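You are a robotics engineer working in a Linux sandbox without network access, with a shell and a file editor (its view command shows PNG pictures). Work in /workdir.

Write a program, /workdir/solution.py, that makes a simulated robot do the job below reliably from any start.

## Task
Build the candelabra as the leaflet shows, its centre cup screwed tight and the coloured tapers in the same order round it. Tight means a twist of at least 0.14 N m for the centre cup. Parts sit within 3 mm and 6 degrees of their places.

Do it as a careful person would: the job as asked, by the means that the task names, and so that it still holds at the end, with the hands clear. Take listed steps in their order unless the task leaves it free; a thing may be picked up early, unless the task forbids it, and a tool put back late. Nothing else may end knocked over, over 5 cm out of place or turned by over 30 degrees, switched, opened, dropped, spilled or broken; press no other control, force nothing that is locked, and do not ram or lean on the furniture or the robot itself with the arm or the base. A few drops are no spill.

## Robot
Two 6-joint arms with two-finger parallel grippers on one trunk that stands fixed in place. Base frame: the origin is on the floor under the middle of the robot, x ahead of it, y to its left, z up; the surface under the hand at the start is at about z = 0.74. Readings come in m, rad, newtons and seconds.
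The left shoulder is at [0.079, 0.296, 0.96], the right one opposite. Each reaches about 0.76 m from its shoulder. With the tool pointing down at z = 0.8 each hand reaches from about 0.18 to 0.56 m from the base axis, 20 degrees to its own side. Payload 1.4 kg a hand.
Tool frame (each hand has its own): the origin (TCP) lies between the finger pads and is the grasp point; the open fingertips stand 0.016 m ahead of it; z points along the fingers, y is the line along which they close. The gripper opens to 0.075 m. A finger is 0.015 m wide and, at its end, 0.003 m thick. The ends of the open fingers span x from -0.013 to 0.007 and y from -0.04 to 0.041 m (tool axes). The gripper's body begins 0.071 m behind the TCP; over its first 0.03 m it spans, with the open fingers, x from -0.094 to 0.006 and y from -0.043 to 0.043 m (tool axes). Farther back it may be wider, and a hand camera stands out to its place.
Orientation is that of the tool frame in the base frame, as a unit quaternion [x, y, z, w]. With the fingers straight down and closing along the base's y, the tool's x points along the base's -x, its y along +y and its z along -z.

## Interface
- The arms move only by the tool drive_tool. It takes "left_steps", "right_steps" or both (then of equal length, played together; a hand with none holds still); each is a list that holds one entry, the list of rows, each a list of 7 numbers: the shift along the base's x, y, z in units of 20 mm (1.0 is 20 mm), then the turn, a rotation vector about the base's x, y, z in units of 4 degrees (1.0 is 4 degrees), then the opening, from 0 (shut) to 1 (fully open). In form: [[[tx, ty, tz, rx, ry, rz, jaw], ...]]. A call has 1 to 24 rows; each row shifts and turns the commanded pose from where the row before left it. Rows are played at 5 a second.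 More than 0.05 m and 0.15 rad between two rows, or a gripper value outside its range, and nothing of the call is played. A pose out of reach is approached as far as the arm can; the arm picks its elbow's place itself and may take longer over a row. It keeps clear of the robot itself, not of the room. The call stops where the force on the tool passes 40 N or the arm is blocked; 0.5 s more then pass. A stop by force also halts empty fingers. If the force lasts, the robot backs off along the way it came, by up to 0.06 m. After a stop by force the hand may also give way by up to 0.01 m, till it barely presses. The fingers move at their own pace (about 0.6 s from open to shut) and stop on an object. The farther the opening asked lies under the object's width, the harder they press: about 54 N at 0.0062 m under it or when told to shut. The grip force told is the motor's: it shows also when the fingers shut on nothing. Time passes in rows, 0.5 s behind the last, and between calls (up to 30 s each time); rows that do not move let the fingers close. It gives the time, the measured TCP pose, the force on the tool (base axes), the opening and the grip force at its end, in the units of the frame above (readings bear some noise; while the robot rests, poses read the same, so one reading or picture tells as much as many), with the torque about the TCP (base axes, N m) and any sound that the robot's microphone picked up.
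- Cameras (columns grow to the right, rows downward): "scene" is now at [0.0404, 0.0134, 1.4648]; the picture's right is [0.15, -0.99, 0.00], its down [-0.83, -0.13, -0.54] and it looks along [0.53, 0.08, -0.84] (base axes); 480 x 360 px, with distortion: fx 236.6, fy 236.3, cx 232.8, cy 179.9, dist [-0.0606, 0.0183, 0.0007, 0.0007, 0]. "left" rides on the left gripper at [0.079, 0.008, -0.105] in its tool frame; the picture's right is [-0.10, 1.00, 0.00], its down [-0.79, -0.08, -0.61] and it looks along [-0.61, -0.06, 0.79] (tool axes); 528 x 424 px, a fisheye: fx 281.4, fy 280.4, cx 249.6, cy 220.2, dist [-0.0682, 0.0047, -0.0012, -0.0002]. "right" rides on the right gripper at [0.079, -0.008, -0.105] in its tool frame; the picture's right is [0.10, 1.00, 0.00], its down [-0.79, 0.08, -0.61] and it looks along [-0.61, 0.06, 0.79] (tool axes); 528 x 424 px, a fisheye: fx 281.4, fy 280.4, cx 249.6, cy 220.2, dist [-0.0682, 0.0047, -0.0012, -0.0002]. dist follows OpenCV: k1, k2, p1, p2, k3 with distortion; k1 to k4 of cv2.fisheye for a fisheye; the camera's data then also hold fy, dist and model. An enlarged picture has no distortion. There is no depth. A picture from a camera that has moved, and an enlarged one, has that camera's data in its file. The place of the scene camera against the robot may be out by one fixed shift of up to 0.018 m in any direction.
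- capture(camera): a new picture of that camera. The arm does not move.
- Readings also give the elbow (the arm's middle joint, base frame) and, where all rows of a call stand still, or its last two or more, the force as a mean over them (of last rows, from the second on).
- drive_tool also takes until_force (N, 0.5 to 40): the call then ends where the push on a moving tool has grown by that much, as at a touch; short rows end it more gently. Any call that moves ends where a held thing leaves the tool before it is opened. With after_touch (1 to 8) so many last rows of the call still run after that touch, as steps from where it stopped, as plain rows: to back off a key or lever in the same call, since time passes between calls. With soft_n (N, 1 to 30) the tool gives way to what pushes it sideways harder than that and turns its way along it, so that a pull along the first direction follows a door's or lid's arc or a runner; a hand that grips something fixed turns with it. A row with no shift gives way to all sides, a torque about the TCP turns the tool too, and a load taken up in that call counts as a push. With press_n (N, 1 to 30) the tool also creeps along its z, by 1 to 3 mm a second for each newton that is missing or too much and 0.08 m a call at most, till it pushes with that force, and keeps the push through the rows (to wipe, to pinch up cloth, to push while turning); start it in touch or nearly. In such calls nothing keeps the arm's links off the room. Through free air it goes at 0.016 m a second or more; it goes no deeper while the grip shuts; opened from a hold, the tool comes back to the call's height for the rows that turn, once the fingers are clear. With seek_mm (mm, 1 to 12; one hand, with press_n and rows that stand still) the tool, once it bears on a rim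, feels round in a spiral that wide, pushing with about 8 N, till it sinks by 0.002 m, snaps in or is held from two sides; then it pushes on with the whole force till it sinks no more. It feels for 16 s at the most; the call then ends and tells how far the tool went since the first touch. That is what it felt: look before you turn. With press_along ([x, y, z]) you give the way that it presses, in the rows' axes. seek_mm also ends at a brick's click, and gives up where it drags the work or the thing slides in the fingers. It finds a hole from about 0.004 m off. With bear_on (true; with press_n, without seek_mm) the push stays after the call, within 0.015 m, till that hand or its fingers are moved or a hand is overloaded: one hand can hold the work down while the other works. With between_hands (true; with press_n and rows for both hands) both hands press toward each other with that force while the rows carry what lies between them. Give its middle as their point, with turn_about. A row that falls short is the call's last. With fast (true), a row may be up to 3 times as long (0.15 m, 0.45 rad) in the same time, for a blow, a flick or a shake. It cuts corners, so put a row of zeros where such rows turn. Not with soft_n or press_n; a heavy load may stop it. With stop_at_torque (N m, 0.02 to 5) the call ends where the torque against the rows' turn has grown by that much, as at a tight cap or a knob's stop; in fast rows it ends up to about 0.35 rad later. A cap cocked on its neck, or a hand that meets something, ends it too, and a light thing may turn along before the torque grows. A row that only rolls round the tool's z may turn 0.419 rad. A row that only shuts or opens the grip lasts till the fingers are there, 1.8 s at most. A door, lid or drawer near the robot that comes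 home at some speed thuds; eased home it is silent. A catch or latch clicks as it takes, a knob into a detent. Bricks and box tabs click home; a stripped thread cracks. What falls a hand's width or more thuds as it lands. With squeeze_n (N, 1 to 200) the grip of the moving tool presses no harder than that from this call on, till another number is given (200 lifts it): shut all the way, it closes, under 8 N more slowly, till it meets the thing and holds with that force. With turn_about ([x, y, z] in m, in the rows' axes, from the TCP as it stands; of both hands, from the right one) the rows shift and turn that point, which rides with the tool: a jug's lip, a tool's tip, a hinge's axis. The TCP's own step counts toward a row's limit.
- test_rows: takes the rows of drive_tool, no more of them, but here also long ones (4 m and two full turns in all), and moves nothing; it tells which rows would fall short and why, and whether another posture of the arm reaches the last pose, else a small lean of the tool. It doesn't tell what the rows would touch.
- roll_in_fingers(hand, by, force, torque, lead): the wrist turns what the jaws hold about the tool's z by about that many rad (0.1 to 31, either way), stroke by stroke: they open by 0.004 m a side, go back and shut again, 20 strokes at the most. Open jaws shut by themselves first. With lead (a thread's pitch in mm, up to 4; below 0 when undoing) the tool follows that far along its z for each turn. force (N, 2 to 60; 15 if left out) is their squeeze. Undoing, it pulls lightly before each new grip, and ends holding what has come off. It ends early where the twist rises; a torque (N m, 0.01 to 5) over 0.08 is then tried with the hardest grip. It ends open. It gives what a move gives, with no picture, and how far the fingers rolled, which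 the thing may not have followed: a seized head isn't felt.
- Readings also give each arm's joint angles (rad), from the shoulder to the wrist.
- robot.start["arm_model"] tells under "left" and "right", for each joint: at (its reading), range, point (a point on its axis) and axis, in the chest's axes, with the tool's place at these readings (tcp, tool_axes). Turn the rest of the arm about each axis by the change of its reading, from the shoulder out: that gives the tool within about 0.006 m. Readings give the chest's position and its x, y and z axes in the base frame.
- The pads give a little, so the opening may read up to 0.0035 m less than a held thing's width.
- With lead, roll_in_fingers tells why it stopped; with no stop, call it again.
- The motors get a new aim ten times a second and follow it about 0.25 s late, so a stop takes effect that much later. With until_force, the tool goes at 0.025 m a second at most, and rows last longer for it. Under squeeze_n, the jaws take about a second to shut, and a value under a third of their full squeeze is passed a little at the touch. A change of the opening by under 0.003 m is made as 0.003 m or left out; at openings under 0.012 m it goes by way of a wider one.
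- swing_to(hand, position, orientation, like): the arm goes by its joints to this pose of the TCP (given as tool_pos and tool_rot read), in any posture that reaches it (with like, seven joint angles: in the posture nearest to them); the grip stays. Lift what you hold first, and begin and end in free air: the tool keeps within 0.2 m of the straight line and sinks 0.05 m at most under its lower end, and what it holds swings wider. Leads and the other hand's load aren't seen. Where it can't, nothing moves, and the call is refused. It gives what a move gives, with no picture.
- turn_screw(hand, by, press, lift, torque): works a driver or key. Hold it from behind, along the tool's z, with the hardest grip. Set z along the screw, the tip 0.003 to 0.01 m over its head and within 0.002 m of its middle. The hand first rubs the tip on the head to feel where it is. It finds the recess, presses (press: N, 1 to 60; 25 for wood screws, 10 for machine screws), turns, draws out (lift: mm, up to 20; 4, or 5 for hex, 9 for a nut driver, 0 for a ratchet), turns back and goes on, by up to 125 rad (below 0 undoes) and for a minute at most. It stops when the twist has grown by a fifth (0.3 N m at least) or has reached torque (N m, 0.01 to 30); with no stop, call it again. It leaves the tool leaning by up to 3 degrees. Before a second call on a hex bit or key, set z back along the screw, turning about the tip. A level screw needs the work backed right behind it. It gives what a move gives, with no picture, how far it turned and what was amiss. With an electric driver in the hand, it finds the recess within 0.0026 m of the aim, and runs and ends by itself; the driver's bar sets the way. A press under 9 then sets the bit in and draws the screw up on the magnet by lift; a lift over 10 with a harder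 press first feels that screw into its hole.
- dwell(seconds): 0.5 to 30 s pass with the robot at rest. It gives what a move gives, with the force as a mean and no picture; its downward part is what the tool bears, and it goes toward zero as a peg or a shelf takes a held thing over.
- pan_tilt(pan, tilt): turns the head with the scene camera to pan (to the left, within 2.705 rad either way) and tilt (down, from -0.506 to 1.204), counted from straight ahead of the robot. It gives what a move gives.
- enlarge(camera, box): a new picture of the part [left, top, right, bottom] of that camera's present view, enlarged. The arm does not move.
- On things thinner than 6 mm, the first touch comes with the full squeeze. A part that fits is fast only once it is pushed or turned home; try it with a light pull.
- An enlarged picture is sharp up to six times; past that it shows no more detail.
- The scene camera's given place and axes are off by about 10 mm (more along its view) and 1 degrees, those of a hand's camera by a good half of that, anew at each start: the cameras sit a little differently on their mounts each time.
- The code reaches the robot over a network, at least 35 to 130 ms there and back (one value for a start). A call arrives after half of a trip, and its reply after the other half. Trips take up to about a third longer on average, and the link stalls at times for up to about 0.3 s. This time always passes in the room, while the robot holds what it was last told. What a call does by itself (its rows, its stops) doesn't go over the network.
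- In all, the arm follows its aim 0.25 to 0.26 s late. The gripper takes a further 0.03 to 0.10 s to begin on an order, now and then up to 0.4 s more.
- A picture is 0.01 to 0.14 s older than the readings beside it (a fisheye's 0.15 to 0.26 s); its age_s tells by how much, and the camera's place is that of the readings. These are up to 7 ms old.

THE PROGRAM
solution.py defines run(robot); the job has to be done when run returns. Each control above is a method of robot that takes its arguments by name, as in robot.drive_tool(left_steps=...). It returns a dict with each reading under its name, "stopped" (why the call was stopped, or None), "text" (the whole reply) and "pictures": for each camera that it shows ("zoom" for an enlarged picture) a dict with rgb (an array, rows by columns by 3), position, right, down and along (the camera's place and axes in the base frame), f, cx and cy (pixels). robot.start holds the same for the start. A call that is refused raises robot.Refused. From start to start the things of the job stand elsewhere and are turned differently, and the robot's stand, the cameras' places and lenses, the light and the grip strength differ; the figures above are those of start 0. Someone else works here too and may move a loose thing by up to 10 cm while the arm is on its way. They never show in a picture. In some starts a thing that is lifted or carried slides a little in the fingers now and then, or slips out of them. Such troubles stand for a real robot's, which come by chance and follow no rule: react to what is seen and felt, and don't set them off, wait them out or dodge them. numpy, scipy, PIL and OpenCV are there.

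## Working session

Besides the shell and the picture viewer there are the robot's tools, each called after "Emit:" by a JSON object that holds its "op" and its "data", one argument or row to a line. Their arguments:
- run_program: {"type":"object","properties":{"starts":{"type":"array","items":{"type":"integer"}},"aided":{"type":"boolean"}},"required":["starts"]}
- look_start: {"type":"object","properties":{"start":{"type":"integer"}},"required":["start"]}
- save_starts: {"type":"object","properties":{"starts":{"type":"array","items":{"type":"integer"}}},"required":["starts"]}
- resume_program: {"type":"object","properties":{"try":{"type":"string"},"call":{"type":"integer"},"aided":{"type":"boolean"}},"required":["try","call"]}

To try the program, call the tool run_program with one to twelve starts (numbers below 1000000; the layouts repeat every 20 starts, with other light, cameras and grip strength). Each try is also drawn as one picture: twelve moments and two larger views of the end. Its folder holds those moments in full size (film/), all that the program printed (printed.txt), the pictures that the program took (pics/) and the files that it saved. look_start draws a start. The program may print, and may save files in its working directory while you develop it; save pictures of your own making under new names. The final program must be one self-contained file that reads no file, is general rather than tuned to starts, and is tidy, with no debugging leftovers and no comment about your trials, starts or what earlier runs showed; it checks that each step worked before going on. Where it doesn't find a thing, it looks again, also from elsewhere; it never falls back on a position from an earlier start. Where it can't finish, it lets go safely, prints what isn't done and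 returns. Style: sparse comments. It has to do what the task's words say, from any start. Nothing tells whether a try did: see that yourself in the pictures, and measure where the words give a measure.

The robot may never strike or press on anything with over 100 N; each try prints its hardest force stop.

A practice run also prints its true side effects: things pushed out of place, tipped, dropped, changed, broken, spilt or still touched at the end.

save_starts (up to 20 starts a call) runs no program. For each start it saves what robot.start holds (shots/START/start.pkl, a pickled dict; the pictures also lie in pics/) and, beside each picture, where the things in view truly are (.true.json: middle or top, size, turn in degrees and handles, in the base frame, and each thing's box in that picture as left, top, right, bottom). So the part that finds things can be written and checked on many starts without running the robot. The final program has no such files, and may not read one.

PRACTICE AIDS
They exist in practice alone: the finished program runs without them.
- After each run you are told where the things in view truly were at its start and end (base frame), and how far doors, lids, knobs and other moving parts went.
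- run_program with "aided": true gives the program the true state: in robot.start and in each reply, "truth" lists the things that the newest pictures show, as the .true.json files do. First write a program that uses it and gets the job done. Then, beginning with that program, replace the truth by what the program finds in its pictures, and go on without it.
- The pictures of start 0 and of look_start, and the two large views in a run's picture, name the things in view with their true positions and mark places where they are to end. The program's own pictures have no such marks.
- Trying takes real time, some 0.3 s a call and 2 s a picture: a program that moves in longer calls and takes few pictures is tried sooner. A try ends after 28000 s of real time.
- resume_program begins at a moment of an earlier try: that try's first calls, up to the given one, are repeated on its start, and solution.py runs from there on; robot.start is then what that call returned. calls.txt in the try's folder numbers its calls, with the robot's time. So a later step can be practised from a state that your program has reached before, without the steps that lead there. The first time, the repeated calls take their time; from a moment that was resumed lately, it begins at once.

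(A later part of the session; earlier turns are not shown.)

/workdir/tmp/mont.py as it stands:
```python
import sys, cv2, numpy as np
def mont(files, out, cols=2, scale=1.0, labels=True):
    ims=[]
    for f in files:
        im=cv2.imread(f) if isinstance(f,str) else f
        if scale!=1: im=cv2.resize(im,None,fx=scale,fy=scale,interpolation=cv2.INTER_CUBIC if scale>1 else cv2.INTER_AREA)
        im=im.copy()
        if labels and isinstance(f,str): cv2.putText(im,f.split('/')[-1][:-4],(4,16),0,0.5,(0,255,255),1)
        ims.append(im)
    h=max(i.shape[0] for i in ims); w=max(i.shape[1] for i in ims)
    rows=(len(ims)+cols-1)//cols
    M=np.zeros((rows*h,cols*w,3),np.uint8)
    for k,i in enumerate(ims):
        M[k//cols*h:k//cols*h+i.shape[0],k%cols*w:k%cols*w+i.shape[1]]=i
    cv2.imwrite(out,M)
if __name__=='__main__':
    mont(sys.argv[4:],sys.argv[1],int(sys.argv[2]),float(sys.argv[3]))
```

```bash
cd /workdir && cat src/10_geom.py src/20_shape.py
```

```text
"""Builds the candelabra of the leaflet: arms, centre cup, drip dishes, tapers."""
import itertools
import math

import cv2
import numpy as np
from scipy.spatial import ConvexHull
from scipy.spatial.transform import Rotation

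cv2.setNumThreads(1)

MM = 0.001
DEG = math.pi / 180
TABLE = 0.74
BOARD = TABLE + 8 * MM
EX, EY, UP = np.eye(3)
HANDS = ("left", "right")


class Failed(Exception):
    """A step did not work."""


# ---------------------------------------------------------------- geometry

def norm(v):
    return float(np.linalg.norm(v))


def unit(v):
    v = np.asarray(v, float)
    return v / (np.linalg.norm(v, axis=-1, keepdims=True) + 1e-12)


def wrap(angle, period=2 * math.pi):
    return (angle + period / 2) % period - period / 2


def bearing(v):
    return math.atan2(v[1], v[0])


def heading(angle):
    return np.array([math.cos(angle), math.sin(angle), 0.0])


def skew(v):
    return np.array([[0, -v[2], v[1]], [v[2], 0, -v[0]], [-v[1], v[0], 0]])


def rot(v):
    return cv2.Rodrigues(np.asarray(v, float))[0]


def log_rot(R):
    axis = np.array([R[2, 1] - R[1, 2], R[0, 2] - R[2, 0], R[1, 0] - R[0, 1]]) / 2
    sine, cosine = norm(axis), (np.trace(R) - 1) / 2
    if cosine < -0.99:
        return Rotation.from_matrix(R).as_rotvec()
    return axis * (math.atan2(sine, cosine) / sine if sine > 1e-9 else 1.0)


def align(a, b):
    """The least rotation that takes direction a to direction b."""
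    axis = np.cross(a, b)
    return rot(unit(axis) * math.atan2(norm(axis), np.dot(a, b)))


def pose(R=None, p=(0, 0, 0)):
    T = np.eye(4)
    if R is not None:
        T[:3, :3] = R
    T[:3, 3] = p
    return T


def inv(T):
    return pose(T[:3, :3].T, -T[:3, :3].T @ T[:3, 3])


def apply(T, points):
    return np.asarray(points, float) @ T[:3, :3].T + T[:3, 3]


def shifted(T, by):
    return pose(T[:3, :3], T[:3, 3] + by)


def nudged(T, step):
    return pose(rot(step[3:]) @ T[:3, :3], T[:3, 3] + step[:3])


def between(A, B):
    """The shift and turn, in base axes, from pose A to pose B."""
    return np.r_[B[:3, 3] - A[:3, 3], log_rot(B[:3, :3] @ A[:3, :3].T)]


def turned_about(T, point, R):
    return pose(R @ T[:3, :3], point + R @ (T[:3, 3] - point))


def tilt_of(T):
    return math.acos(min(1.0, max(-1.0, T[2, 2])))


def tool_axes(yaw, pitch):
    """Fingers down, leaning by pitch toward yaw, closing along a level line."""
    return rot(yaw * UP) @ rot(-pitch * EY) @ np.diag([-1.0, 1.0, -1.0])


class Picture:
    """A picture, and the pose of its camera on the body that carries it."""

    def __init__(self, data, carrier, mount):
        self.rgb = np.asarray(data["rgb"])
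        self.height, self.width = self.rgb.shape[:2]
        self.f = np.array([data["f"], data.get("fy", data["f"])])
        self.centre = np.array([data["cx"], data["cy"]])
        self.model, self.dist = data.get("model"), data.get("dist")
        self.carrier, self.mount = carrier, mount
        self.layers = {}

    @staticmethod
    def stated_pose(data):
        axes = np.array([data["right"], data["down"], data["along"]], float).T
        return pose(Rotation.from_matrix(axes).as_matrix(), data["position"])

    @property
    def T(self):
        return self.carrier.T @ self.mount

    def to_pixels(self, c):
        x = c[..., :2] / np.maximum(c[..., 2:], 1e-3)
        if self.model == "fisheye":
            r = np.hypot(c[..., :1], c[..., 1:2]) + 1e-12
            angle = np.arctan2(r, c[..., 2:])
            x = c[..., :2] / r * angle * (1 + self.dist[0] * angle ** 2 + self.dist[1] * angle ** 4)
        elif self.model:
            r2 = (x ** 2).sum(-1, keepdims=True)
            x = x * (1 + self.dist[0] * r2 + self.dist[1] * r2 ** 2)
        return x * self.f + self.centre

    def project(self, points):
        return self.to_pixels(apply(inv(self.T), points))

    def rays(self, pixels):
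        bent = (np.asarray(pixels, float) - self.centre) / self.f
        x = bent
        for _ in range(6 if self.model else 0):
            r2 = (x ** 2).sum(-1, keepdims=True)
            x = bent / (1 + self.dist[0] * r2 + self.dist[1] * r2 ** 2)
        return unit(np.concatenate([x, np.ones_like(x[..., :1])], -1)) @ self.T[:3, :3].T

    def on_level(self, pixels, z):
        rays, eye = self.rays(pixels), self.T[:3, 3]
        return eye + rays * (z - eye[2]) / np.minimum(rays[..., 2:], -0.05)

    def holds(self, pixels, margin=0):
        return ((pixels >= margin) & (pixels <= np.array([self.width, self.height]) - 1 - margin)).all(-1)

    def smooth(self):
        if "smooth" not in self.layers:
            self.layers["smooth"] = cv2.GaussianBlur(self.rgb.astype(np.float32), (0, 0), 0.7)
        return self.layers["smooth"]


def sample(image, pixels):
    pixels = np.asarray(pixels, np.float32)
    grid = pixels.reshape(len(pixels), -1, 2)
    values = cv2.remap(image, grid, None, cv2.INTER_LINEAR, borderMode=cv2.BORDER_REPLICATE)
    return values.reshape(pixels.shape[:-1] + image.shape[2:])
# ---------------------------------------------------------------- shapes

OUTLINE, CREASE, HOLE, FAINT = range(4)


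class Shape:
    """Turned profiles, convex blocks and a bent tube, with the edges they show a camera."""

    def __init__(self, tint=None, spacing=1.5 * MM):
        self.tint, self.spacing = tint, spacing
        self.cones, self.blocks, self.tube, self.pieces = np.zeros((0, 6)), [], None, []
        self.fixed = np.zeros((0, 7))
        self.balls = np.zeros((0, 4))

    def path(self, points, kind, closed=False):
        """An edge; a hole lies to its left."""
        points = np.asarray(points, float)
        points = np.vstack([points, points[:1]]) if closed else points
        along = np.r_[0, np.cumsum(np.linalg.norm(np.diff(points, axis=0), axis=1))]
        count = max(2, int(along[-1] / self.spacing))
        at = (np.arange(count) + 0.5) * along[-1] / count
        i = np.searchsorted(along, at) - 1
        tangents = unit(points[i + 1] - points[i])
        places = points[i] + tangents * (at - along[i])[:, None]
        self.fixed = np.vstack([self.fixed, np.c_[places, tangents, np.full(count, kind)]])
        return self

    def circle(self, r, z, kind, x=0.0, lobes=0, depth=0.0):
        a = np.linspace(0, 2 * math.pi, 192, endpoint=False)
        r = r - depth * np.abs(np.sin(lobes * a / 2))
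        return self.path(np.c_[x + r * np.cos(a), r * np.sin(a), np.full(len(a), z)], kind, True)

    def turned(self, profile, x=0.0, creases=(), plain=()):
        """A profile of (radius, height) points in mm; plain ones give no edges."""
        profile = np.array(profile, float) * MM
        a = np.linspace(0, 2 * math.pi, 20, endpoint=False)
        rings = [np.c_[x + r * np.cos(a), r * np.sin(a), np.full(20, z)] for r, z in profile]
        for i, (r, z) in enumerate(profile):
            if r > 0 and i not in plain:
                self.circle(r, z, CREASE if i in creases else OUTLINE, x)
            if i:
                r0, z0 = profile[i - 1]
                limb = not (i in plain and i - 1 in plain)
                self.cones = np.vstack([self.cones, [x, r0, z0, r, z, limb]])
                if abs(z - z0) > 0.4 * MM:
                    self.pieces.append(np.vstack(rings[i - 1:i + 1]))
        return self

    def block(self, corners, kind=OUTLINE):
        corners = np.asarray(corners, float)
        hull = ConvexHull(corners)
        self.blocks.append(np.unique(hull.equations.round(6), axis=0))
        self.pieces.append(corners)
        for i, face in enumerate(hull.simplices if kind is not None else ()):
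            for k, j in enumerate(hull.neighbors[i]):
                if j > i and hull.equations[i, :3] @ hull.equations[j, :3] < 0.97:
                    self.path(corners[np.delete(face, k)], kind)
        return self

    def box(self, low, high, kind=OUTLINE):
        return self.block(np.array(list(itertools.product(*zip(low, high)))) * MM, kind)

    def bent(self, points, radius):
        self.tube = (np.asarray(points, float), radius)
        cube = unit(np.array([c for c in itertools.product((-1, 0, 1), repeat=3) if any(c)])) * radius
        self.pieces += [np.vstack([a + cube, b + cube]) for a, b in zip(points, points[1:])]
        return self

    def filled(self, balls):
        """Balls (x, y, z, radius in mm) that stand for the shape when keeping clear of it."""
        self.balls = np.vstack([self.balls, np.array(balls, float) * MM])
        return self

    def done(self):
        self.hull = np.vstack(self.pieces)
        self.hull = self.hull[ConvexHull(self.hull).vertices]
        self.middle = (self.hull.min(0) + self.hull.max(0)) / 2
        self.radius = np.linalg.norm(self.hull - self.middle, axis=1).max() * 1.02
        return self

    def edges(self, eye):
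        """Rows of place, tangent and kind, for an eye given in the shape's frame."""
        rows = [self.fixed]
        for x, r0, z0, r1, z1, limb in self.cones:
            if not limb or abs(z1 - z0) < 1.2 * MM:
                continue
            cosine = (r0 + (r1 - r0) * (eye[2] - z0) / (z1 - z0)) / math.hypot(eye[0] - x, eye[1])
            if abs(cosine) >= 1:
                continue
            count = max(1, int(math.hypot(r1 - r0, z1 - z0) / self.spacing))
            share = ((np.arange(count) + 0.5) / count)[:, None]
            for side in (-1, 1):
                out = heading(math.atan2(eye[1], eye[0] - x) + side * math.acos(cosine))
                a, b = x * EX + r0 * out + z0 * UP, x * EX + r1 * out + z1 * UP
                rows.append(np.c_[a + share * (b - a), np.tile(np.r_[unit(b - a), OUTLINE], (count, 1))])
        if self.tube:
            points, radius = self.tube
            steps = np.diff(points, axis=0)
            places = np.vstack([points[:-1] + share * steps for share in (0.17, 0.5, 0.83)])
            tangents = np.tile(unit(steps), (3, 1))
            out = unit(np.cross(tangents, places - eye)) * radius
            rows += [np.c_[places + side * out, tangents, np.full(len(out), OUTLINE)] for side in (-1, 1)]
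        return np.vstack(rows)

    def depth(self, eye, rays):
        """How far each ray from the eye goes till it meets the shape."""
        found = np.full(len(rays), np.inf)
        to_middle = self.middle - eye
        near = to_middle @ to_middle - (rays @ to_middle) ** 2 < self.radius ** 2
        d = rays[near]
        if not len(d):
            return found
        hits = []
        with np.errstate(all="ignore"):
            if len(self.cones):
                x, r0, z0, r1, z1, _ = self.cones.T
                z1 = np.where(abs(z1 - z0) < 1e-5, z0 + 1e-5, z1)
                slope = (r1 - r0) / (z1 - z0)
                r_eye, dz = r0 + slope * (eye[2] - z0), d[:, 2:]
                a = (d[:, :2] ** 2).sum(1, keepdims=True) - (slope * dz) ** 2
                b = d[:, :1] * (eye[0] - x) + d[:, 1:2] * eye[1] - r_eye * slope * dz
                root = np.sqrt(b * b - a * ((eye[0] - x) ** 2 + eye[1] ** 2 - r_eye ** 2))
                for t in ((root - b) / a, (-root - b) / a):
                    z = eye[2] + t * dz
                    hits.append(np.where(((z - z0) * (z - z1) <= 0) & (t > 0), t, np.inf).min(1))
            for planes in self.blocks:
                rate = d @ planes[:, :3].T
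                t = -(planes[:, :3] @ eye + planes[:, 3]) / rate
                enter, leave = np.where(rate < 0, t, 0).max(1), np.where(rate > 0, t, np.inf).min(1)
                hits.append(np.where(enter < leave, enter, np.inf))
            if self.tube:
                points, radius = self.tube
                a, step = points[:-1] - eye, np.diff(points, axis=0)
                da, ds = d @ a.T, d @ step.T
                aa, a_s, ss = (a * a).sum(1), (a * step).sum(1), (step * step).sum(1)
                share = np.clip((da * ds - a_s) / (ss - ds * ds + 1e-12), 0, 1)
                t = da + share * ds
                inside = radius ** 2 - (aa + 2 * share * a_s + share * share * ss - t * t)
                hits.append(np.where(inside > 0, t - np.sqrt(inside), np.inf).min(1))
        found[near] = np.min(hits, axis=0)
        return found


class Body:
    """A thing with a pose in the base frame."""

    def __init__(self, name, shape, T):
        self.name, self.shape, self.T = name, shape, T
        self.match = 0.0

    @property
    def p(self):
        return self.T[:3, 3]

    def point(self, local):
        return apply(self.T, local)

    def middle(self):
        return self.point(self.shape.middle)

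    def balls(self, T=None):
        balls = self.shape.balls
        return np.c_[apply(self.T if T is None else T, balls[:, :3]), balls[:, 3]]
```

```bash
cd /workdir && cat src/30_fit.py
```

```text
# ---------------------------------------------------------------- fitting shapes to pictures

def brass_tint(rgb):
    r, g, b = rgb[..., 0], rgb[..., 1], rgb[..., 2]
    return np.clip(5.0 * ((0.5 * r + 0.5 * np.minimum(g, r) - b) / (r + g + b + 45) - 0.06), 0, 1.3)


def black_tint(rgb):
    high, low = rgb.max(-1), rgb.min(-1)
    return np.clip(1.25 - (high - low) / 45 - high / 350, 0, 1)


def wood_tint(rgb):
    return np.clip(0.4 + 6 * (rgb[..., 0] - rgb[..., 1]) / (rgb.sum(-1) + 45), 0, 1)


def wax_tint(colour):
    wanted = np.array(colour, np.float32) / sum(colour)

    def tint(rgb):
        share = (rgb + 5) / (rgb.sum(-1, keepdims=True) + 15)
        return np.clip(1.15 - 5 * np.linalg.norm(share - wanted, axis=-1), 0, 1)
    return tint


def darkness(rgb):
    return -0.55 * np.log(rgb.sum(-1) + 60)


def slopes_of(picture, tint):
    """Where a tint rises in a picture, at half size, as vectors of length under one."""
    if tint not in picture.layers:
        small = cv2.resize(picture.rgb, None, fx=0.5, fy=0.5, interpolation=cv2.INTER_AREA)
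        level = cv2.GaussianBlur(tint(small.astype(np.float32)).astype(np.float32), (0, 0), 1.3)
        field = np.dstack(np.gradient(level)[::-1])
        field /= np.linalg.norm(field, axis=-1, keepdims=True) + 0.035
        field[[0, -1]] = field[:, [0, -1]] = 0
        picture.layers[tint] = field
    return picture.layers[tint]


def peaks_of(score, count, apart):
    top = np.argwhere(score >= cv2.dilate(score, np.ones((apart, apart), np.uint8)))
    return top[np.argsort(-score[tuple(top.T)])[:count]]


class Tie:
    """What is believed of a body's pose, on its own or relative to another body."""

    def __init__(self, body, spread, on=None, T=None):
        self.body, self.on = body, on
        self.T = T if T is not None else body.T.copy() if on is None else inv(on.T) @ body.T
        spread = np.asarray(spread, float)
        self.weight = np.diag(spread ** -2.0) if spread.ndim == 1 else np.linalg.inv(spread)

    def linear(self):
        """The error in the believed pose's axes, and how it grows with each body's nudge."""
        believed = self.T if self.on is None else self.on.T @ self.T
        back = np.kron(np.eye(2), believed[:3, :3].T)
        slopes = {self.body: back}
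        if self.on is not None:
            lever = np.eye(6)
            lever[:3, 3:] = -skew(self.body.p - self.on.p)
            slopes[self.on] = -back @ lever
        return back @ between(believed, self.body.T), slopes


def spread(shift, turn):
    """Standard deviations along and about x, y and z, from mm and degrees."""
    return np.r_[np.ones(3) * shift * MM, np.ones(3) * turn * DEG]


class Edges:
    """The edges of one body that a picture should show."""

    def __init__(self, picture, body, others, most=420):
        self.picture, self.body = picture, body
        eye = picture.T[:3, 3]
        rows = body.shape.edges(apply(inv(body.T), eye))
        self.local, self.tangent, self.kind = rows[:, :3], rows[:, 3:6], rows[:, 6]
        self.side = np.zeros(len(rows))
        pixels, normals, seen_from = self.view()
        self.keep(picture.holds(pixels, 4) & (seen_from[:, 2] > 0.03))
        self.keep(np.arange(len(self.local)) % (len(self.local) // (3 * most) + 1) == 0)
        pixels, normals, seen_from = self.view()
        distance = np.linalg.norm(seen_from, axis=1)
        close = np.maximum(0.35 * MM * picture.f[0] / distance, 0.5)[:, None]
        probes = pixels + normals * np.array([-close, close, -close - 2.2, close + 2.2])
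        rays = picture.rays(probes.reshape(-1, 2))
        bodies = [body] + [b for b in others if b is not body]
        depths = np.array([b.shape.depth(apply(inv(b.T), eye), rays @ b.T[:3, :3]) for b in bodies])
        depths = depths.reshape(len(bodies), 4, -1)
        first = depths.min(0)
        owner = np.where(np.isfinite(first), depths.argmin(0), -1)
        covered = (owner[2:] > 0) & (first[2:] < distance - 3 * MM)
        visible = (first[:2].max(0) > distance - 1.5 * MM) & ~covered.any(0)
        own = owner == 0
        border = (own[0] != own[1]) & (own[0] == own[2]) & (own[1] == own[3])
        alike = np.array([b.shape.tint is body.shape.tint for b in bodies] + [False])
        against_other = ~alike[np.where(own[2], owner[3], owner[2])]
        self.side = np.where(border & against_other & (self.kind != FAINT), np.where(own[0], -1.0, 1.0), 0.0)
        step = np.abs(np.minimum(first[0], 9) - np.minimum(first[1], 9)) > 8 * MM
        inner = own[2] & own[3] & ((self.kind != OUTLINE) | step)
        self.keep(visible & (border | inner | (self.kind == FAINT)))
        self.keep(np.arange(len(self.local)) % (len(self.local) // most + 1) == 0)
        self.offsets = self.strengths = None

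    def keep(self, which):
        self.local, self.tangent = self.local[which], self.tangent[which]
        self.kind, self.side = self.kind[which], self.side[which]

    def view(self):
        to_camera = inv(self.picture.T) @ self.body.T
        c = apply(to_camera, self.local)
        pixels = self.picture.to_pixels(c)
        along = unit(self.picture.to_pixels(c + 1e-4 * self.tangent @ to_camera[:3, :3].T) - pixels)
        return pixels, np.c_[along[:, 1], -along[:, 0]], c

    def response(self, reach):
        """How much each step across each edge looks like that edge."""
        pixels, normals, _ = self.view()
        steps = np.arange(-reach - 4, reach + 5)
        lines = pixels[:, None] + steps[:, None] * normals[:, None]
        along = np.c_[-normals[:, 1], normals[:, 0]][:, None]
        strips = [sample(self.picture.smooth(), lines + k * along) for k in (-1.2, 1.2)]
        colour = (strips[0] + strips[1]) / 2
        return pixels, normals, self.likeness(colour, self.picture.holds(lines[:, 3:-3], 1))

    def likeness(self, colour, inside):
        change = np.linalg.norm(colour[:, 4:-2] - colour[:, 2:-4], axis=-1)
        strength = change / (change + 22)
        tint = self.body.shape.tint(colour)
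        rise = (tint[:, 6:] + tint[:, 5:-1] - tint[:, 1:-5] - tint[:, :-6]) / 2
        fitting = np.where(self.side[:, None] == 0, 0.6, np.clip(0.35 + 2.2 * self.side[:, None] * rise, 0.06, 1))
        light = colour.sum(-1)
        darkens = (light[:, 1:-5] - light[:, 5:-1]) / (light[:, 1:-5] + light[:, 5:-1] + 30)
        fitting = np.where(self.kind[:, None] == HOLE, np.clip(0.2 + 3.5 * darkens, 0.03, 1.2), fitting)
        return change, strength * fitting * inside

    def search(self, reach):
        """Keeps the three likeliest places of each edge."""
        self.pixels, self.normals, (change, score) = self.response(reach)
        before, at, after = change[:, :-2], change[:, 1:-1], change[:, 2:]
        peaks = np.where((at >= before) & (at > after), score[:, 1:-1], 0)
        fine = np.clip((before - after) / (2 * np.minimum(before - 2 * at + after, -1e-6)), -0.5, 0.5)
        places = np.arange(-reach, reach + 1) + fine
        best = np.argsort(-peaks * np.exp(-0.5 * (places / reach) ** 2), axis=1)[:, :3]
        self.offsets = np.take_along_axis(places, best, 1)
        self.strengths = np.take_along_axis(peaks, best, 1)

    def votes(self, shifts):
        """How well the edges fit the picture under each shift, given in double pixels."""
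        pixels, normals, _ = self.view()
        total = np.zeros(shifts.shape[:-1], np.float32)
        for tint, sign in ((self.body.shape.tint, self.side), (darkness, 1.0 * (self.kind == HOLE))):
            used = np.flatnonzero(sign)[::len(sign) // 130 + 1]
            if len(used):
                field = slopes_of(self.picture, tint)
                at = np.rint((pixels[used] - 0.5) / 2).astype(int)[:, None, None] + shifts
                met = field[np.clip(at[..., 1], 0, len(field) - 1), np.clip(at[..., 0], 0, field.shape[1] - 1)]
                way = (normals[used] * sign[used, None]).astype(np.float32)[:, None, None]
                total += (np.maximum((met * way).sum(-1), 0) ** 2).sum(0) * (len(sign) // 130 + 1)
        return total

    def linear(self, width):
        """Residuals in pixels, their weights, and how they follow a shift of each point."""
        pixels, _, c = self.view()
        gaps = self.offsets - ((pixels - self.pixels) * self.normals).sum(1, keepdims=True)
        odds = self.strengths ** 2 * np.exp(-0.5 * (gaps / width) ** 2)
        total = odds.sum(1) + 1e-12
        weight = total / (total + 0.06)
        nf = self.normals * self.picture.f
        slope = np.c_[nf, -(nf * c[:, :2]).sum(1) / c[:, 2]] / c[:, 2:]
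        return (odds * gaps).sum(1) / total, weight, slope @ self.picture.T[:3, :3].T


class Fit:
    """Moves the tied bodies till their edges lie on those in the pictures."""

    def __init__(self, pictures, shown, ties, hiding=()):
        self.pictures, self.shown, self.ties = pictures, list(shown), ties
        self.others = self.shown + [b for b in hiding if b not in self.shown]
        self.free = list(dict.fromkeys(tie.body for tie in ties))
        self.slot = {b: slice(6 * i, 6 * i + 6) for i, b in enumerate(self.free)}
        self.edges, self.covariance, self.strain = [], None, 0.0

    def trace(self, most=420):
        pairs = [(p, b) for p in self.pictures for b in self.shown if in_sight(p, b)]
        edges = [Edges(p, b, [o for o in self.others if in_sight(p, o)], most) for p, b in pairs]
        self.edges = [e for e in edges if len(e.local) > 3]

    def rows(self, edges, slope):
        J = np.zeros((len(slope), 6 * len(self.free)))
        points = edges.body.point(edges.local)
        for body, sign in ((edges.body, 1), (edges.picture.carrier, -1)):
            if body in self.slot:
                J[:, self.slot[body]] += sign * np.c_[slope, np.cross(points - body.p, slope)]
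        return J

    def normal_equations(self, width, noise):
        size = 6 * len(self.free)
        H, g, self.strain = np.zeros((size, size)), np.zeros(size), 0.0
        for tie in self.ties:
            error, slopes = tie.linear()
            J = np.zeros((6, size))
            for body, slope in slopes.items():
                if body in self.slot:
                    J[:, self.slot[body]] = slope
            H += J.T @ tie.weight @ J
            g -= J.T @ tie.weight @ error
            self.strain += error @ tie.weight @ error
        for edges in self.edges:
            gaps, weight, slope = edges.linear(width)
            J = self.rows(edges, slope)
            weight = weight / (1.3 * noise ** 2 + (0.25 * MM) ** 2 * (slope ** 2).sum(1))
            H += J.T @ (J * weight[:, None])
            g += J.T @ (weight * gaps)
        return H, g

    def descend(self, width, noise):
        for _ in range(3):
            H, g = self.normal_equations(width, noise)
            step = np.linalg.solve(H, g)
            for body in self.free:
                body.T = nudged(body.T, step[self.slot[body]])
        self.covariance = np.linalg.inv(H)

    def refine(self, widths=(5, 3, 1.8, 1.1, 0.8), most=420):
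        for i, width in enumerate(widths):
            if i % 2 == 0:
                self.trace(most)
            for edges in self.edges:
                edges.search(int(2.2 * width + 2))
            self.descend(width, width)
        self.grade()
        return self

    def poses(self):
        return [b.T.copy() for b in self.free]

    def restore(self, poses):
        for body, T in zip(self.free, poses):
            body.T = T.copy()

    def merit(self):
        return self.match - 0.002 * self.strain

    def seek(self, picture, group, reach, tries=3):
        """Looks for a group of bodies up to reach pixels from where they are believed to be."""
        self.trace(260)
        wanted = [e for e in self.edges if e.picture is picture and e.body in group]
        if not wanted:
            return self
        steps = np.arange(-int(reach / 2), int(reach / 2) + 1)
        shifts = np.dstack(np.meshgrid(steps, steps))
        score = sum(e.votes(shifts) for e in wanted) * np.exp(-0.9 * (shifts ** 2).sum(-1) / reach ** 2)
        peaks = peaks_of(score.astype(np.float32), tries, 7)
        peaks = [k for k in peaks if score[tuple(k)] >= 0.72 * score[tuple(peaks[0])]]
        start, results = self.poses(), []
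        for peak in peaks:
            self.restore(start)
            self.edges = wanted
            for edges in wanted:
                edges.pixels, edges.normals, _ = edges.view()
                edges.offsets = edges.normals @ (2.0 * shifts[tuple(peak)])[:, None]
                edges.strengths = np.full(edges.offsets.shape, 1.0)
            self.descend(reach, 8)
            self.refine((5, 3, 1.6), 200)
            results.append((self.merit(), self.poses()))
        self.restore(max(results, key=lambda r: r[0])[1])
        return self

    def grade(self):
        """Gives each body the share of its edges that were found in place."""
        self.found, self.sought = dict.fromkeys(self.shown, 0.0), dict.fromkeys(self.shown, 0)
        for edges in self.edges:
            self.found[edges.body] += edges.linear(1.0)[1].sum()
            self.sought[edges.body] += len(edges.local)
        for body in self.shown:
            body.match = self.found[body] / (self.sought[body] + 5)
        self.match = sum(self.found.values()) / (sum(self.sought.values()) + 5)

    def spread_of(self, body, on=None):
        """The covariance of a body's pose in its own axes, alone or relative to another."""
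        J = np.zeros((6, 6 * len(self.free)))
        for b, slope in Tie(body, np.ones(6), on).linear()[1].items():
            if b in self.slot:
                J[:, self.slot[b]] = slope
        return J @ self.covariance @ J.T


def in_sight(picture, body):
    c = apply(inv(picture.T), body.middle())
    if c[2] < 0.02:
        return c[2] > -body.shape.radius and norm(c) < 2 * body.shape.radius
    size = 1.3 * picture.f[0] * body.shape.radius * norm(c) / c[2] ** 2
    return bool(picture.holds(picture.to_pixels(c), -size))
```

```bash
cd /workdir && cat dev/ex_base.py dev/devlib.py dev/params.py dev/calib.py
```

```text
import numpy as np, cv2, pickle, time, math
from scipy.spatial.transform import Rotation as Rot
np.set_printoptions(precision=4, suppress=True, linewidth=160)
def unit(v):
    v=np.asarray(v,float); return v/np.linalg.norm(v)
def rotv(v): return cv2.Rodrigues(np.asarray(v,float))[0]
def logr(R): return Rot.from_matrix(R).as_rotvec()
def pose(R,p):
    T=np.eye(4); T[:3,:3]=R; T[:3,3]=p; return T
def tool_R(yaw, pitch, roll=0):
    R0=np.array([[-1.,0,0],[0,1,0],[0,0,-1]])
    return rotv([0,0,yaw])@rotv([0,-pitch,0])@R0@rotv([0,0,roll])
class Rig:
    def __init__(s, robot):
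        s.r=robot; s.last=dict(robot.start); s.log=[('start',{},robot.start,0)]
        s.jaw={'left':1.,'right':1.}
    def call(s,name,**k):
        t=time.time()
        try: r=getattr(s.r,name)(**k)
        except s.r.Refused as e:
            print('refused',name,e); return None
        s.log.append((name,k,r,time.time()-t))
        if 'left_tool_pos' in r or 'right_tool_pos' in r: s.last.update(r)
        return r
    def T(s,h):
        return pose(Rot.from_quat(s.last[h+'_tool_rot']).as_matrix(), s.last[h+'_tool_pos'])
    def rows(s,h,dp,dr=(0,0,0),n=None,jaw=None,step=0.03,rstep=0.12,still=0,**k):
        if jaw is not None: s.jaw[h]=jaw
        dp=np.asarray(dp,float); dr=np.asarray(dr,float)
        n=n or max(1,int(math.ceil(max(np.linalg.norm(dp)/step,np.linalg.norm(dr)/rstep))))
        rows=[list(dp/n/0.02)+list(np.degrees(dr)/n/4)+[s.jaw[h]]]*n+[[0]*6+[s.jaw[h]]]*still
        rows=[[float(x) for x in r] for r in rows]
        for i in range(0,len(rows),24):
            r=s.call('drive_tool',**{h+'_steps':[rows[i:i+24]]},**k)
            if r is None or r['stopped']: print('STOP',r and r['stopped']); break
        return r
    def go(s,h,p,R=None,**k):
        T=s.T(h)
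        return s.rows(h,np.asarray(p)-T[:3,3], (0,0,0) if R is None else logr(R@T[:3,:3].T),**k)
    def zoom(s,cam,box): return s.call('enlarge',camera=cam,box=[int(round(b)) for b in box])
    def save(s): pickle.dump(s.log,open('log.pkl','wb'))
def cam_R(p): return np.array([p['right'],p['down'],p['along']]).T
def project(p,X):
    c=(np.atleast_2d(X)-p['position'])@cam_R(p)
    x=c[:,:2]/c[:,2:3]
    if p.get('model')=='fisheye':
        r=np.hypot(c[:,0],c[:,1])+1e-12; th=np.arctan2(r,c[:,2]); k=p['dist']
        x=c[:,:2]/r[:,None]*(th*(1+k[0]*th**2+k[1]*th**4+k[2]*th**6+k[3]*th**8))[:,None]
    elif p.get('model')=='radial':
        r2=(x**2).sum(1); k=p['dist']; x=x*(1+k[0]*r2+k[1]*r2**2)[:,None]
    return x*[p['f'],p.get('fy',p['f'])]+[p['cx'],p['cy']]
def box_at(p,X,w):
    u,v=project(p,X)[0]; H,W=p['rgb'].shape[:2]; h=w*H/W
    u=min(max(u,w/2),W-w/2); v=min(max(v,h/2),H-h/2)
    return [u-w/2,v-h/2,u+w/2,v+h/2]
def park(g):
    for h,sg in (('left',1),('right',-1)):
        a=1.1*sg
        g.go(h,[0.06+0.24*math.cos(a),0.3*sg+0.24*math.sin(a),1.0],tool_R(a,0),step=0.045,rstep=0.14)
import glob, pickle, time, sys, os
os.environ['OPENBLAS_NUM_THREADS']='1'
for _f in sorted(glob.glob('/workdir/src/*.py')):
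    exec(compile(open(_f).read(), _f, 'exec'))
sys.path.insert(0,'/workdir/tmp')
from mont import mont
np.set_printoptions(precision=4, suppress=True, linewidth=170)
def zooms(run):
    L=pickle.load(open(glob.glob(f'/workdir/runs/{run}*/log.pkl')[0],'rb')); out=[]; last={}
    for n,k,r,t in L:
        last={**last,**{a:b for a,b in r.items() if a!='pictures'}}
        if 'zoom' in r['pictures']: out.append((k['camera'],r['pictures']['zoom'],last))
    return L[0][2],out
def stated(d):
    c=Body('cam',None,Picture.stated_pose(d)); return Picture(d,c,np.eye(4))
def overlay(pic, bodies, hiding=(), scale=2, crop=True, pad=14):
    im=cv2.resize(pic.rgb[...,::-1],None,fx=scale,fy=scale,interpolation=cv2.INTER_CUBIC); allp=[]
    for b in bodies:
        if not in_sight(pic,b): continue
        e=Edges(pic,b,[o for o in list(bodies)+list(hiding) if in_sight(pic,o)],900)
        if not len(e.local): continue
        px,_,_=e.view(); allp.append(px)
        for p,s,k in zip(px,e.side,e.kind):
            q=((p+0.5)*scale-0.5)*16
            cv2.circle(im,(int(q[0]),int(q[1])),14,(255,0,255) if s else (255,255,0) if k==HOLE else (255,40,0),-1,cv2.LINE_AA,4)
    if crop and allp:
        a=np.vstack(allp); lo=np.maximum(a.min(0)-pad,0)*scale; hi=(a.max(0)+pad)*scale
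        im=im[int(lo[1]):int(hi[1]),int(lo[0]):int(hi[0])]
    return im
def pack(ims,out,W=1900):
    rows=[[]]; 
    for im in ims:
        im=im[:,:W]
        if rows[-1] and sum(i.shape[1] for i in rows[-1])+im.shape[1]>W: rows.append([])
        rows[-1].append(im)
    w=max(sum(i.shape[1] for i in r) for r in rows)
    M=np.zeros((sum(max(i.shape[0] for i in r) for r in rows),w,3),np.uint8); y=0
    for r in rows:
        x=0
        for i in r: M[y:y+i.shape[0],x:x+i.shape[1]]=i; x+=i.shape[1]
        y+=max(i.shape[0] for i in r)
    cv2.imwrite(out,M)
def arm_shape(q):
    s=Shape(brass_tint); t=q['ten']; x=q['cx']
    s.block(np.array([[a*w,b*w,z] for a in(-1,1) for b in(-1,1) for w,z in((t,0),(t,-q['tl']+1),(t-1,-q['tl']))])*MM)
    s.box((-q['b0'],-q['bw'],0),(q['b1'],q['bw'],q['bh']))
    pts=[[14,0,q['tz0']]]+[[tx,0,q['tz%d'%(i+1)]] for i,tx in enumerate((22,30,39,49,59,68,76))]+[[q['tx1'],0,1.2],[q['tx2'],0,8],[q['tx3'],0,18]]
    s.bent(np.array(pts)*MM,q['tr']*MM)
    s.turned([(0,q['cz']),(5,q['cz']),(q['fr']-0.5,q['f0']),(q['fr'],q['f0']+0.4),(q['fr'],q['f1']),(q['r0'],q['f1']),(q['r1'],q['top']-0.6),(q['r1']-0.6,q['top']),(q['ri']+0.5,q['top']),(q['ri'],q['top']-0.5),(q['ri'],28),(0,28)],x*MM,plain=(5,8,9,10))
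    s.circle(q['ri']*MM,(q['top']-0.4)*MM,HOLE,x*MM)
    return s.done()
ARMQ=dict(ten=5,tl=20,b0=5,bw=5,b1=16,bh=10,tz0=5,tz1=4.6,tz2=3.6,tz3=1.5,tz4=-2,tz5=-5.5,tz6=-6.2,tz7=-4,tx1=83,tx2=87.5,tx3=89,tr=4,cx=88.7,cz=17,fr=18.5,f0=22,f1=25,r0=14,r1=14,top=46,ri=11)
def foot_shape(q):
    s=Shape(brass_tint)
    s.turned([(q['sr'],q['sz']),(q['sr']-1,q['sz']+.5),(10,q['sz']+10),(10,40),(q['kr'],q['kz']),(q['kr'],q['h0']),(q['hr'],q['h0']),(q['hr'],q['h1']),(q['br'],q['h1']),(q['br'],q['bz']),(q['tr'],q['bz']),(q['tr'],q['tz']-0.7),(q['tr']-0.7,q['tz']),(0,q['tz'])],creases=(7,9),plain=(1,2,3,4,5,8,10))
    for k in range(5):
        R=rot(k*72*DEG*UP); w=q['sw']
        s.path(np.array([[q['so']+a*w,b*w,q['h1']] for a,b in((1,1),(-1,1),(-1,-1),(1,-1))])*MM@R.T,HOLE,True)
    s.circle(q['mr']*MM,q['mz']*MM,FAINT)
    return s.done()
FOOTQ=dict(sr=26,sz=23,kr=14,kz=50,hr=32.5,h0=63,h1=87,br=9,bz=97.7,tr=3.6,tz=108,so=20.2,sw=5.1,mz=23,mr=72.8)
def cup_shape(q):
    s=Shape(brass_tint)
    s.turned([(0,0),(q['dr'],0),(q['dr'],q['d1']),(q['sr'],q['d2']),(q['sr'],q['cz']),(q['fr']-0.5,q['f0']),(q['fr'],q['f0']+0.4),(q['fr'],q['f1']),(q['r0'],q['f1']),(q['r1'],q['top']-0.6),(q['r1']-0.6,q['top']),(q['ri']+0.5,q['top']),(q['ri'],q['top']-0.5),(q['ri'],q['top']-18),(0,q['top']-18)],plain=(3,8,11,12,13))
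    s.circle(q['ri']*MM,(q['top']-0.4)*MM,HOLE)
    return s.done()
CUPQ=dict(dr=27,d1=10,d2=14,sr=8,cz=38,fr=18.5,f0=43,f1=46,r0=14,r1=14,top=67,ri=11)
def dish_shape(q):
    s=Shape(black_tint)
    s.turned([(q['hr'],0),(q['r0'],0),(q['r1']-0.7,q['h']),(q['r1']-3,q['h']),(q['r0']-2,q['fl']),(q['hr'],q['fl']),(q['hr'],0)],plain=(2,3,4,6))
    s.circle(q['r1']*MM,q['h']*MM,CREASE,0,12,q['dep']*MM)
    s.circle(q['r2']*MM,q['h']*MM,HOLE,0,12,q['dep']*MM)
    return s.done()
DISHQ=dict(hr=15,r0=26,r1=28,r2=25.5,h=13,fl=2,dep=1.4)
def taper_shape(q,tint):
    s=Shape(tint)
    s.turned([(0,0),(q['r0']-1,0),(q['r0'],1.5),(q['r0'],q['z1']),(q['r2'],q['z2']),(q['r3'],q['z3']),(0,q['z3'])])
    return s.done()
TAPQ=dict(r0=10.5,z1=55,r2=8,z2=100,r3=2.5,z3=108)
def adjust(fits, make, q, names, rounds=4, prior=1.5, widths=(3,2,1.2,1,0.8,0.8,.8,.8)):
    """fits: list of (Fit, [bodies using the shape])"""
    from scipy.spatial import cKDTree
    q=dict(q); q0=dict(q)
    for it in range(rounds):
        base=make(q); pert=[make({**q,n:q[n]+1e-3}) for n in names]
        A=np.eye(len(names))/prior**2; b=np.array([(q0[n]-q[n]) for n in names])/prior**2; w_=widths[it]
        for F,bs in fits:
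            for x in bs:
                tint=x.shape.tint; x.shape=make(q); x.shape.tint=tint
            F.refine((w_*1.5,w_),900)
            H,g=F.normal_equations(w_,w_); C=np.zeros((len(g),len(names)))
            for e in F.edges:
                if e.body not in bs: continue
                eye=apply(inv(e.body.T),e.picture.T[:3,3]); r0=base.edges(eye)[:,:3]
                d,idx=cKDTree(r0).query(e.local); gaps,w,slope=e.linear(w_)
                w=w*(d<3e-4)/(1.3*w_**2+(0.25*MM)**2*(slope**2).sum(1)); S=np.zeros((len(gaps),len(names)))
                for j,p in enumerate(pert):
                    r1=p.edges(eye)[:,:3]; dd=r1[cKDTree(r1).query(r0[idx])[1]]-r0[idx] if len(r1)!=len(r0) else (r1-r0)[idx]
                    dd[np.linalg.norm(dd,axis=1)>2e-5]=0
                    S[:,j]=((dd@e.body.T[:3,:3].T)*slope).sum(1)/1e-3
                J=F.rows(e,slope); C+=J.T@(S*w[:,None]); A+=S.T@(S*w[:,None]); b+=S.T@(w*gaps)
            K=np.linalg.solve(H,C); A-=C.T@K; b-=K.T@g
        st=np.linalg.solve(A,b)
        for n,s in zip(names,st): q[n]+=s
    sd=np.sqrt(np.diag(np.linalg.inv(A)))
    print(' '.join('%s=%.2f(%.2f)'%(n,q[n],s) for n,s in zip(names,sd))); print('match',[round(F.match,2) for F,_ in fits])
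    return q
def hand_shape(q,w):
    s=Shape(black_tint,2*MM); zs=(16,4,-10,-25,-42,-58,-71)
    for sg in (-1,1):
        secs=[[[x,sg*(w/2+y),z] for x,y in ((q['xh%d'%i],q['g%d'%i]),(q['xh%d'%i],q['t%d'%i]),(q['xl%d'%i],q['g%d'%i]),(q['xl%d'%i],q['u%d'%i]))] for i,z in enumerate(zs)]
        for a,b in zip(secs,secs[1:]):
            s.block(np.array(a+b)*MM,None)
            for k in range(4): s.path(np.array([a[k],b[k]])*MM,OUTLINE)
        s.path(np.array([secs[0][k] for k in (0,1,3,2)])*MM,OUTLINE,True)
    s.box((-94,-43,-101),(6,43,-71),None)
    s.turned([(0,-101),(30,-101),(30,-190),(0,-190)],-0.044,plain=(0,1,2,3))
    return s.done()
HANDQ={}
for i,v in enumerate(zip((4.5,5,5,5,5,5,5),(-5,-15,-26,-38,-52,-80,-94),(0,0,0,.5,1.3,2.5,3),(2.5,3.3,5.5,9.5,17,25,25),(2.5,3.3,5.5,9.5,17,25,25))):
    HANDQ.update({k+str(i):x for k,x in zip(('xh','xl','g','t','u'),v)})
def board_shape(q):
    s=Shape(wood_tint,3*MM)
    s.box((q['x0'],q['y0'],0),(q['x1'],q['y1'],8)); s.box((q['a0'],q['b0'],8),(q['a1'],q['b1'],q['h']),CREASE)
    return s.done()
exec(open('/workdir/dev/devlib.py').read()); exec(open('/workdir/dev/params.py').read())
WAX={'blue':(35,55,150),'pink':(215,105,145),'orange':(220,90,20),'yellow':(220,155,20),'teal':(20,125,125),'white':(200,200,195)}
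def truth_bodies(tr,Q):
    B=[]
    for t in tr:
        n=t['name']; c=np.array(t['centre']); y=t['yaw']*DEG
        if 'foot' in n: b=Body('foot',foot_shape(Q['foot']),pose(rot((y+18*DEG)*UP),[c[0],c[1],0.74])); tie=Tie(b,spread(np.array([.3,.3,.05]),np.array([.05,.05,.5])))
        elif 'arm' in n and t['tilt']==3:
            R=rot(y*UP)@rot(3*DEG*EY); b=Body('arm',arm_shape(Q['arm']),pose(R,c-R@[.051,0,.013])); tie=Tie(b,spread(.6,1))
        elif 'dish' in n and t['tilt']==0: b=Body('dish',dish_shape(Q['dish']),pose(rot((y+Q['dy']*DEG)*UP),[c[0],c[1],0.748])); tie=Tie(b,spread(np.array([.3,.3,.2]),np.array([.1,.1,1])))
        elif 'taper' in n: b=Body('taper',taper_shape(Q['taper'],wax_tint(WAX[n.split()[0]])),pose(None,[c[0],c[1],0.749])); tie=Tie(b,spread(np.array([.3,.3,.2]),.3))
        else: continue
        B.append((b,tie))
    return B
```

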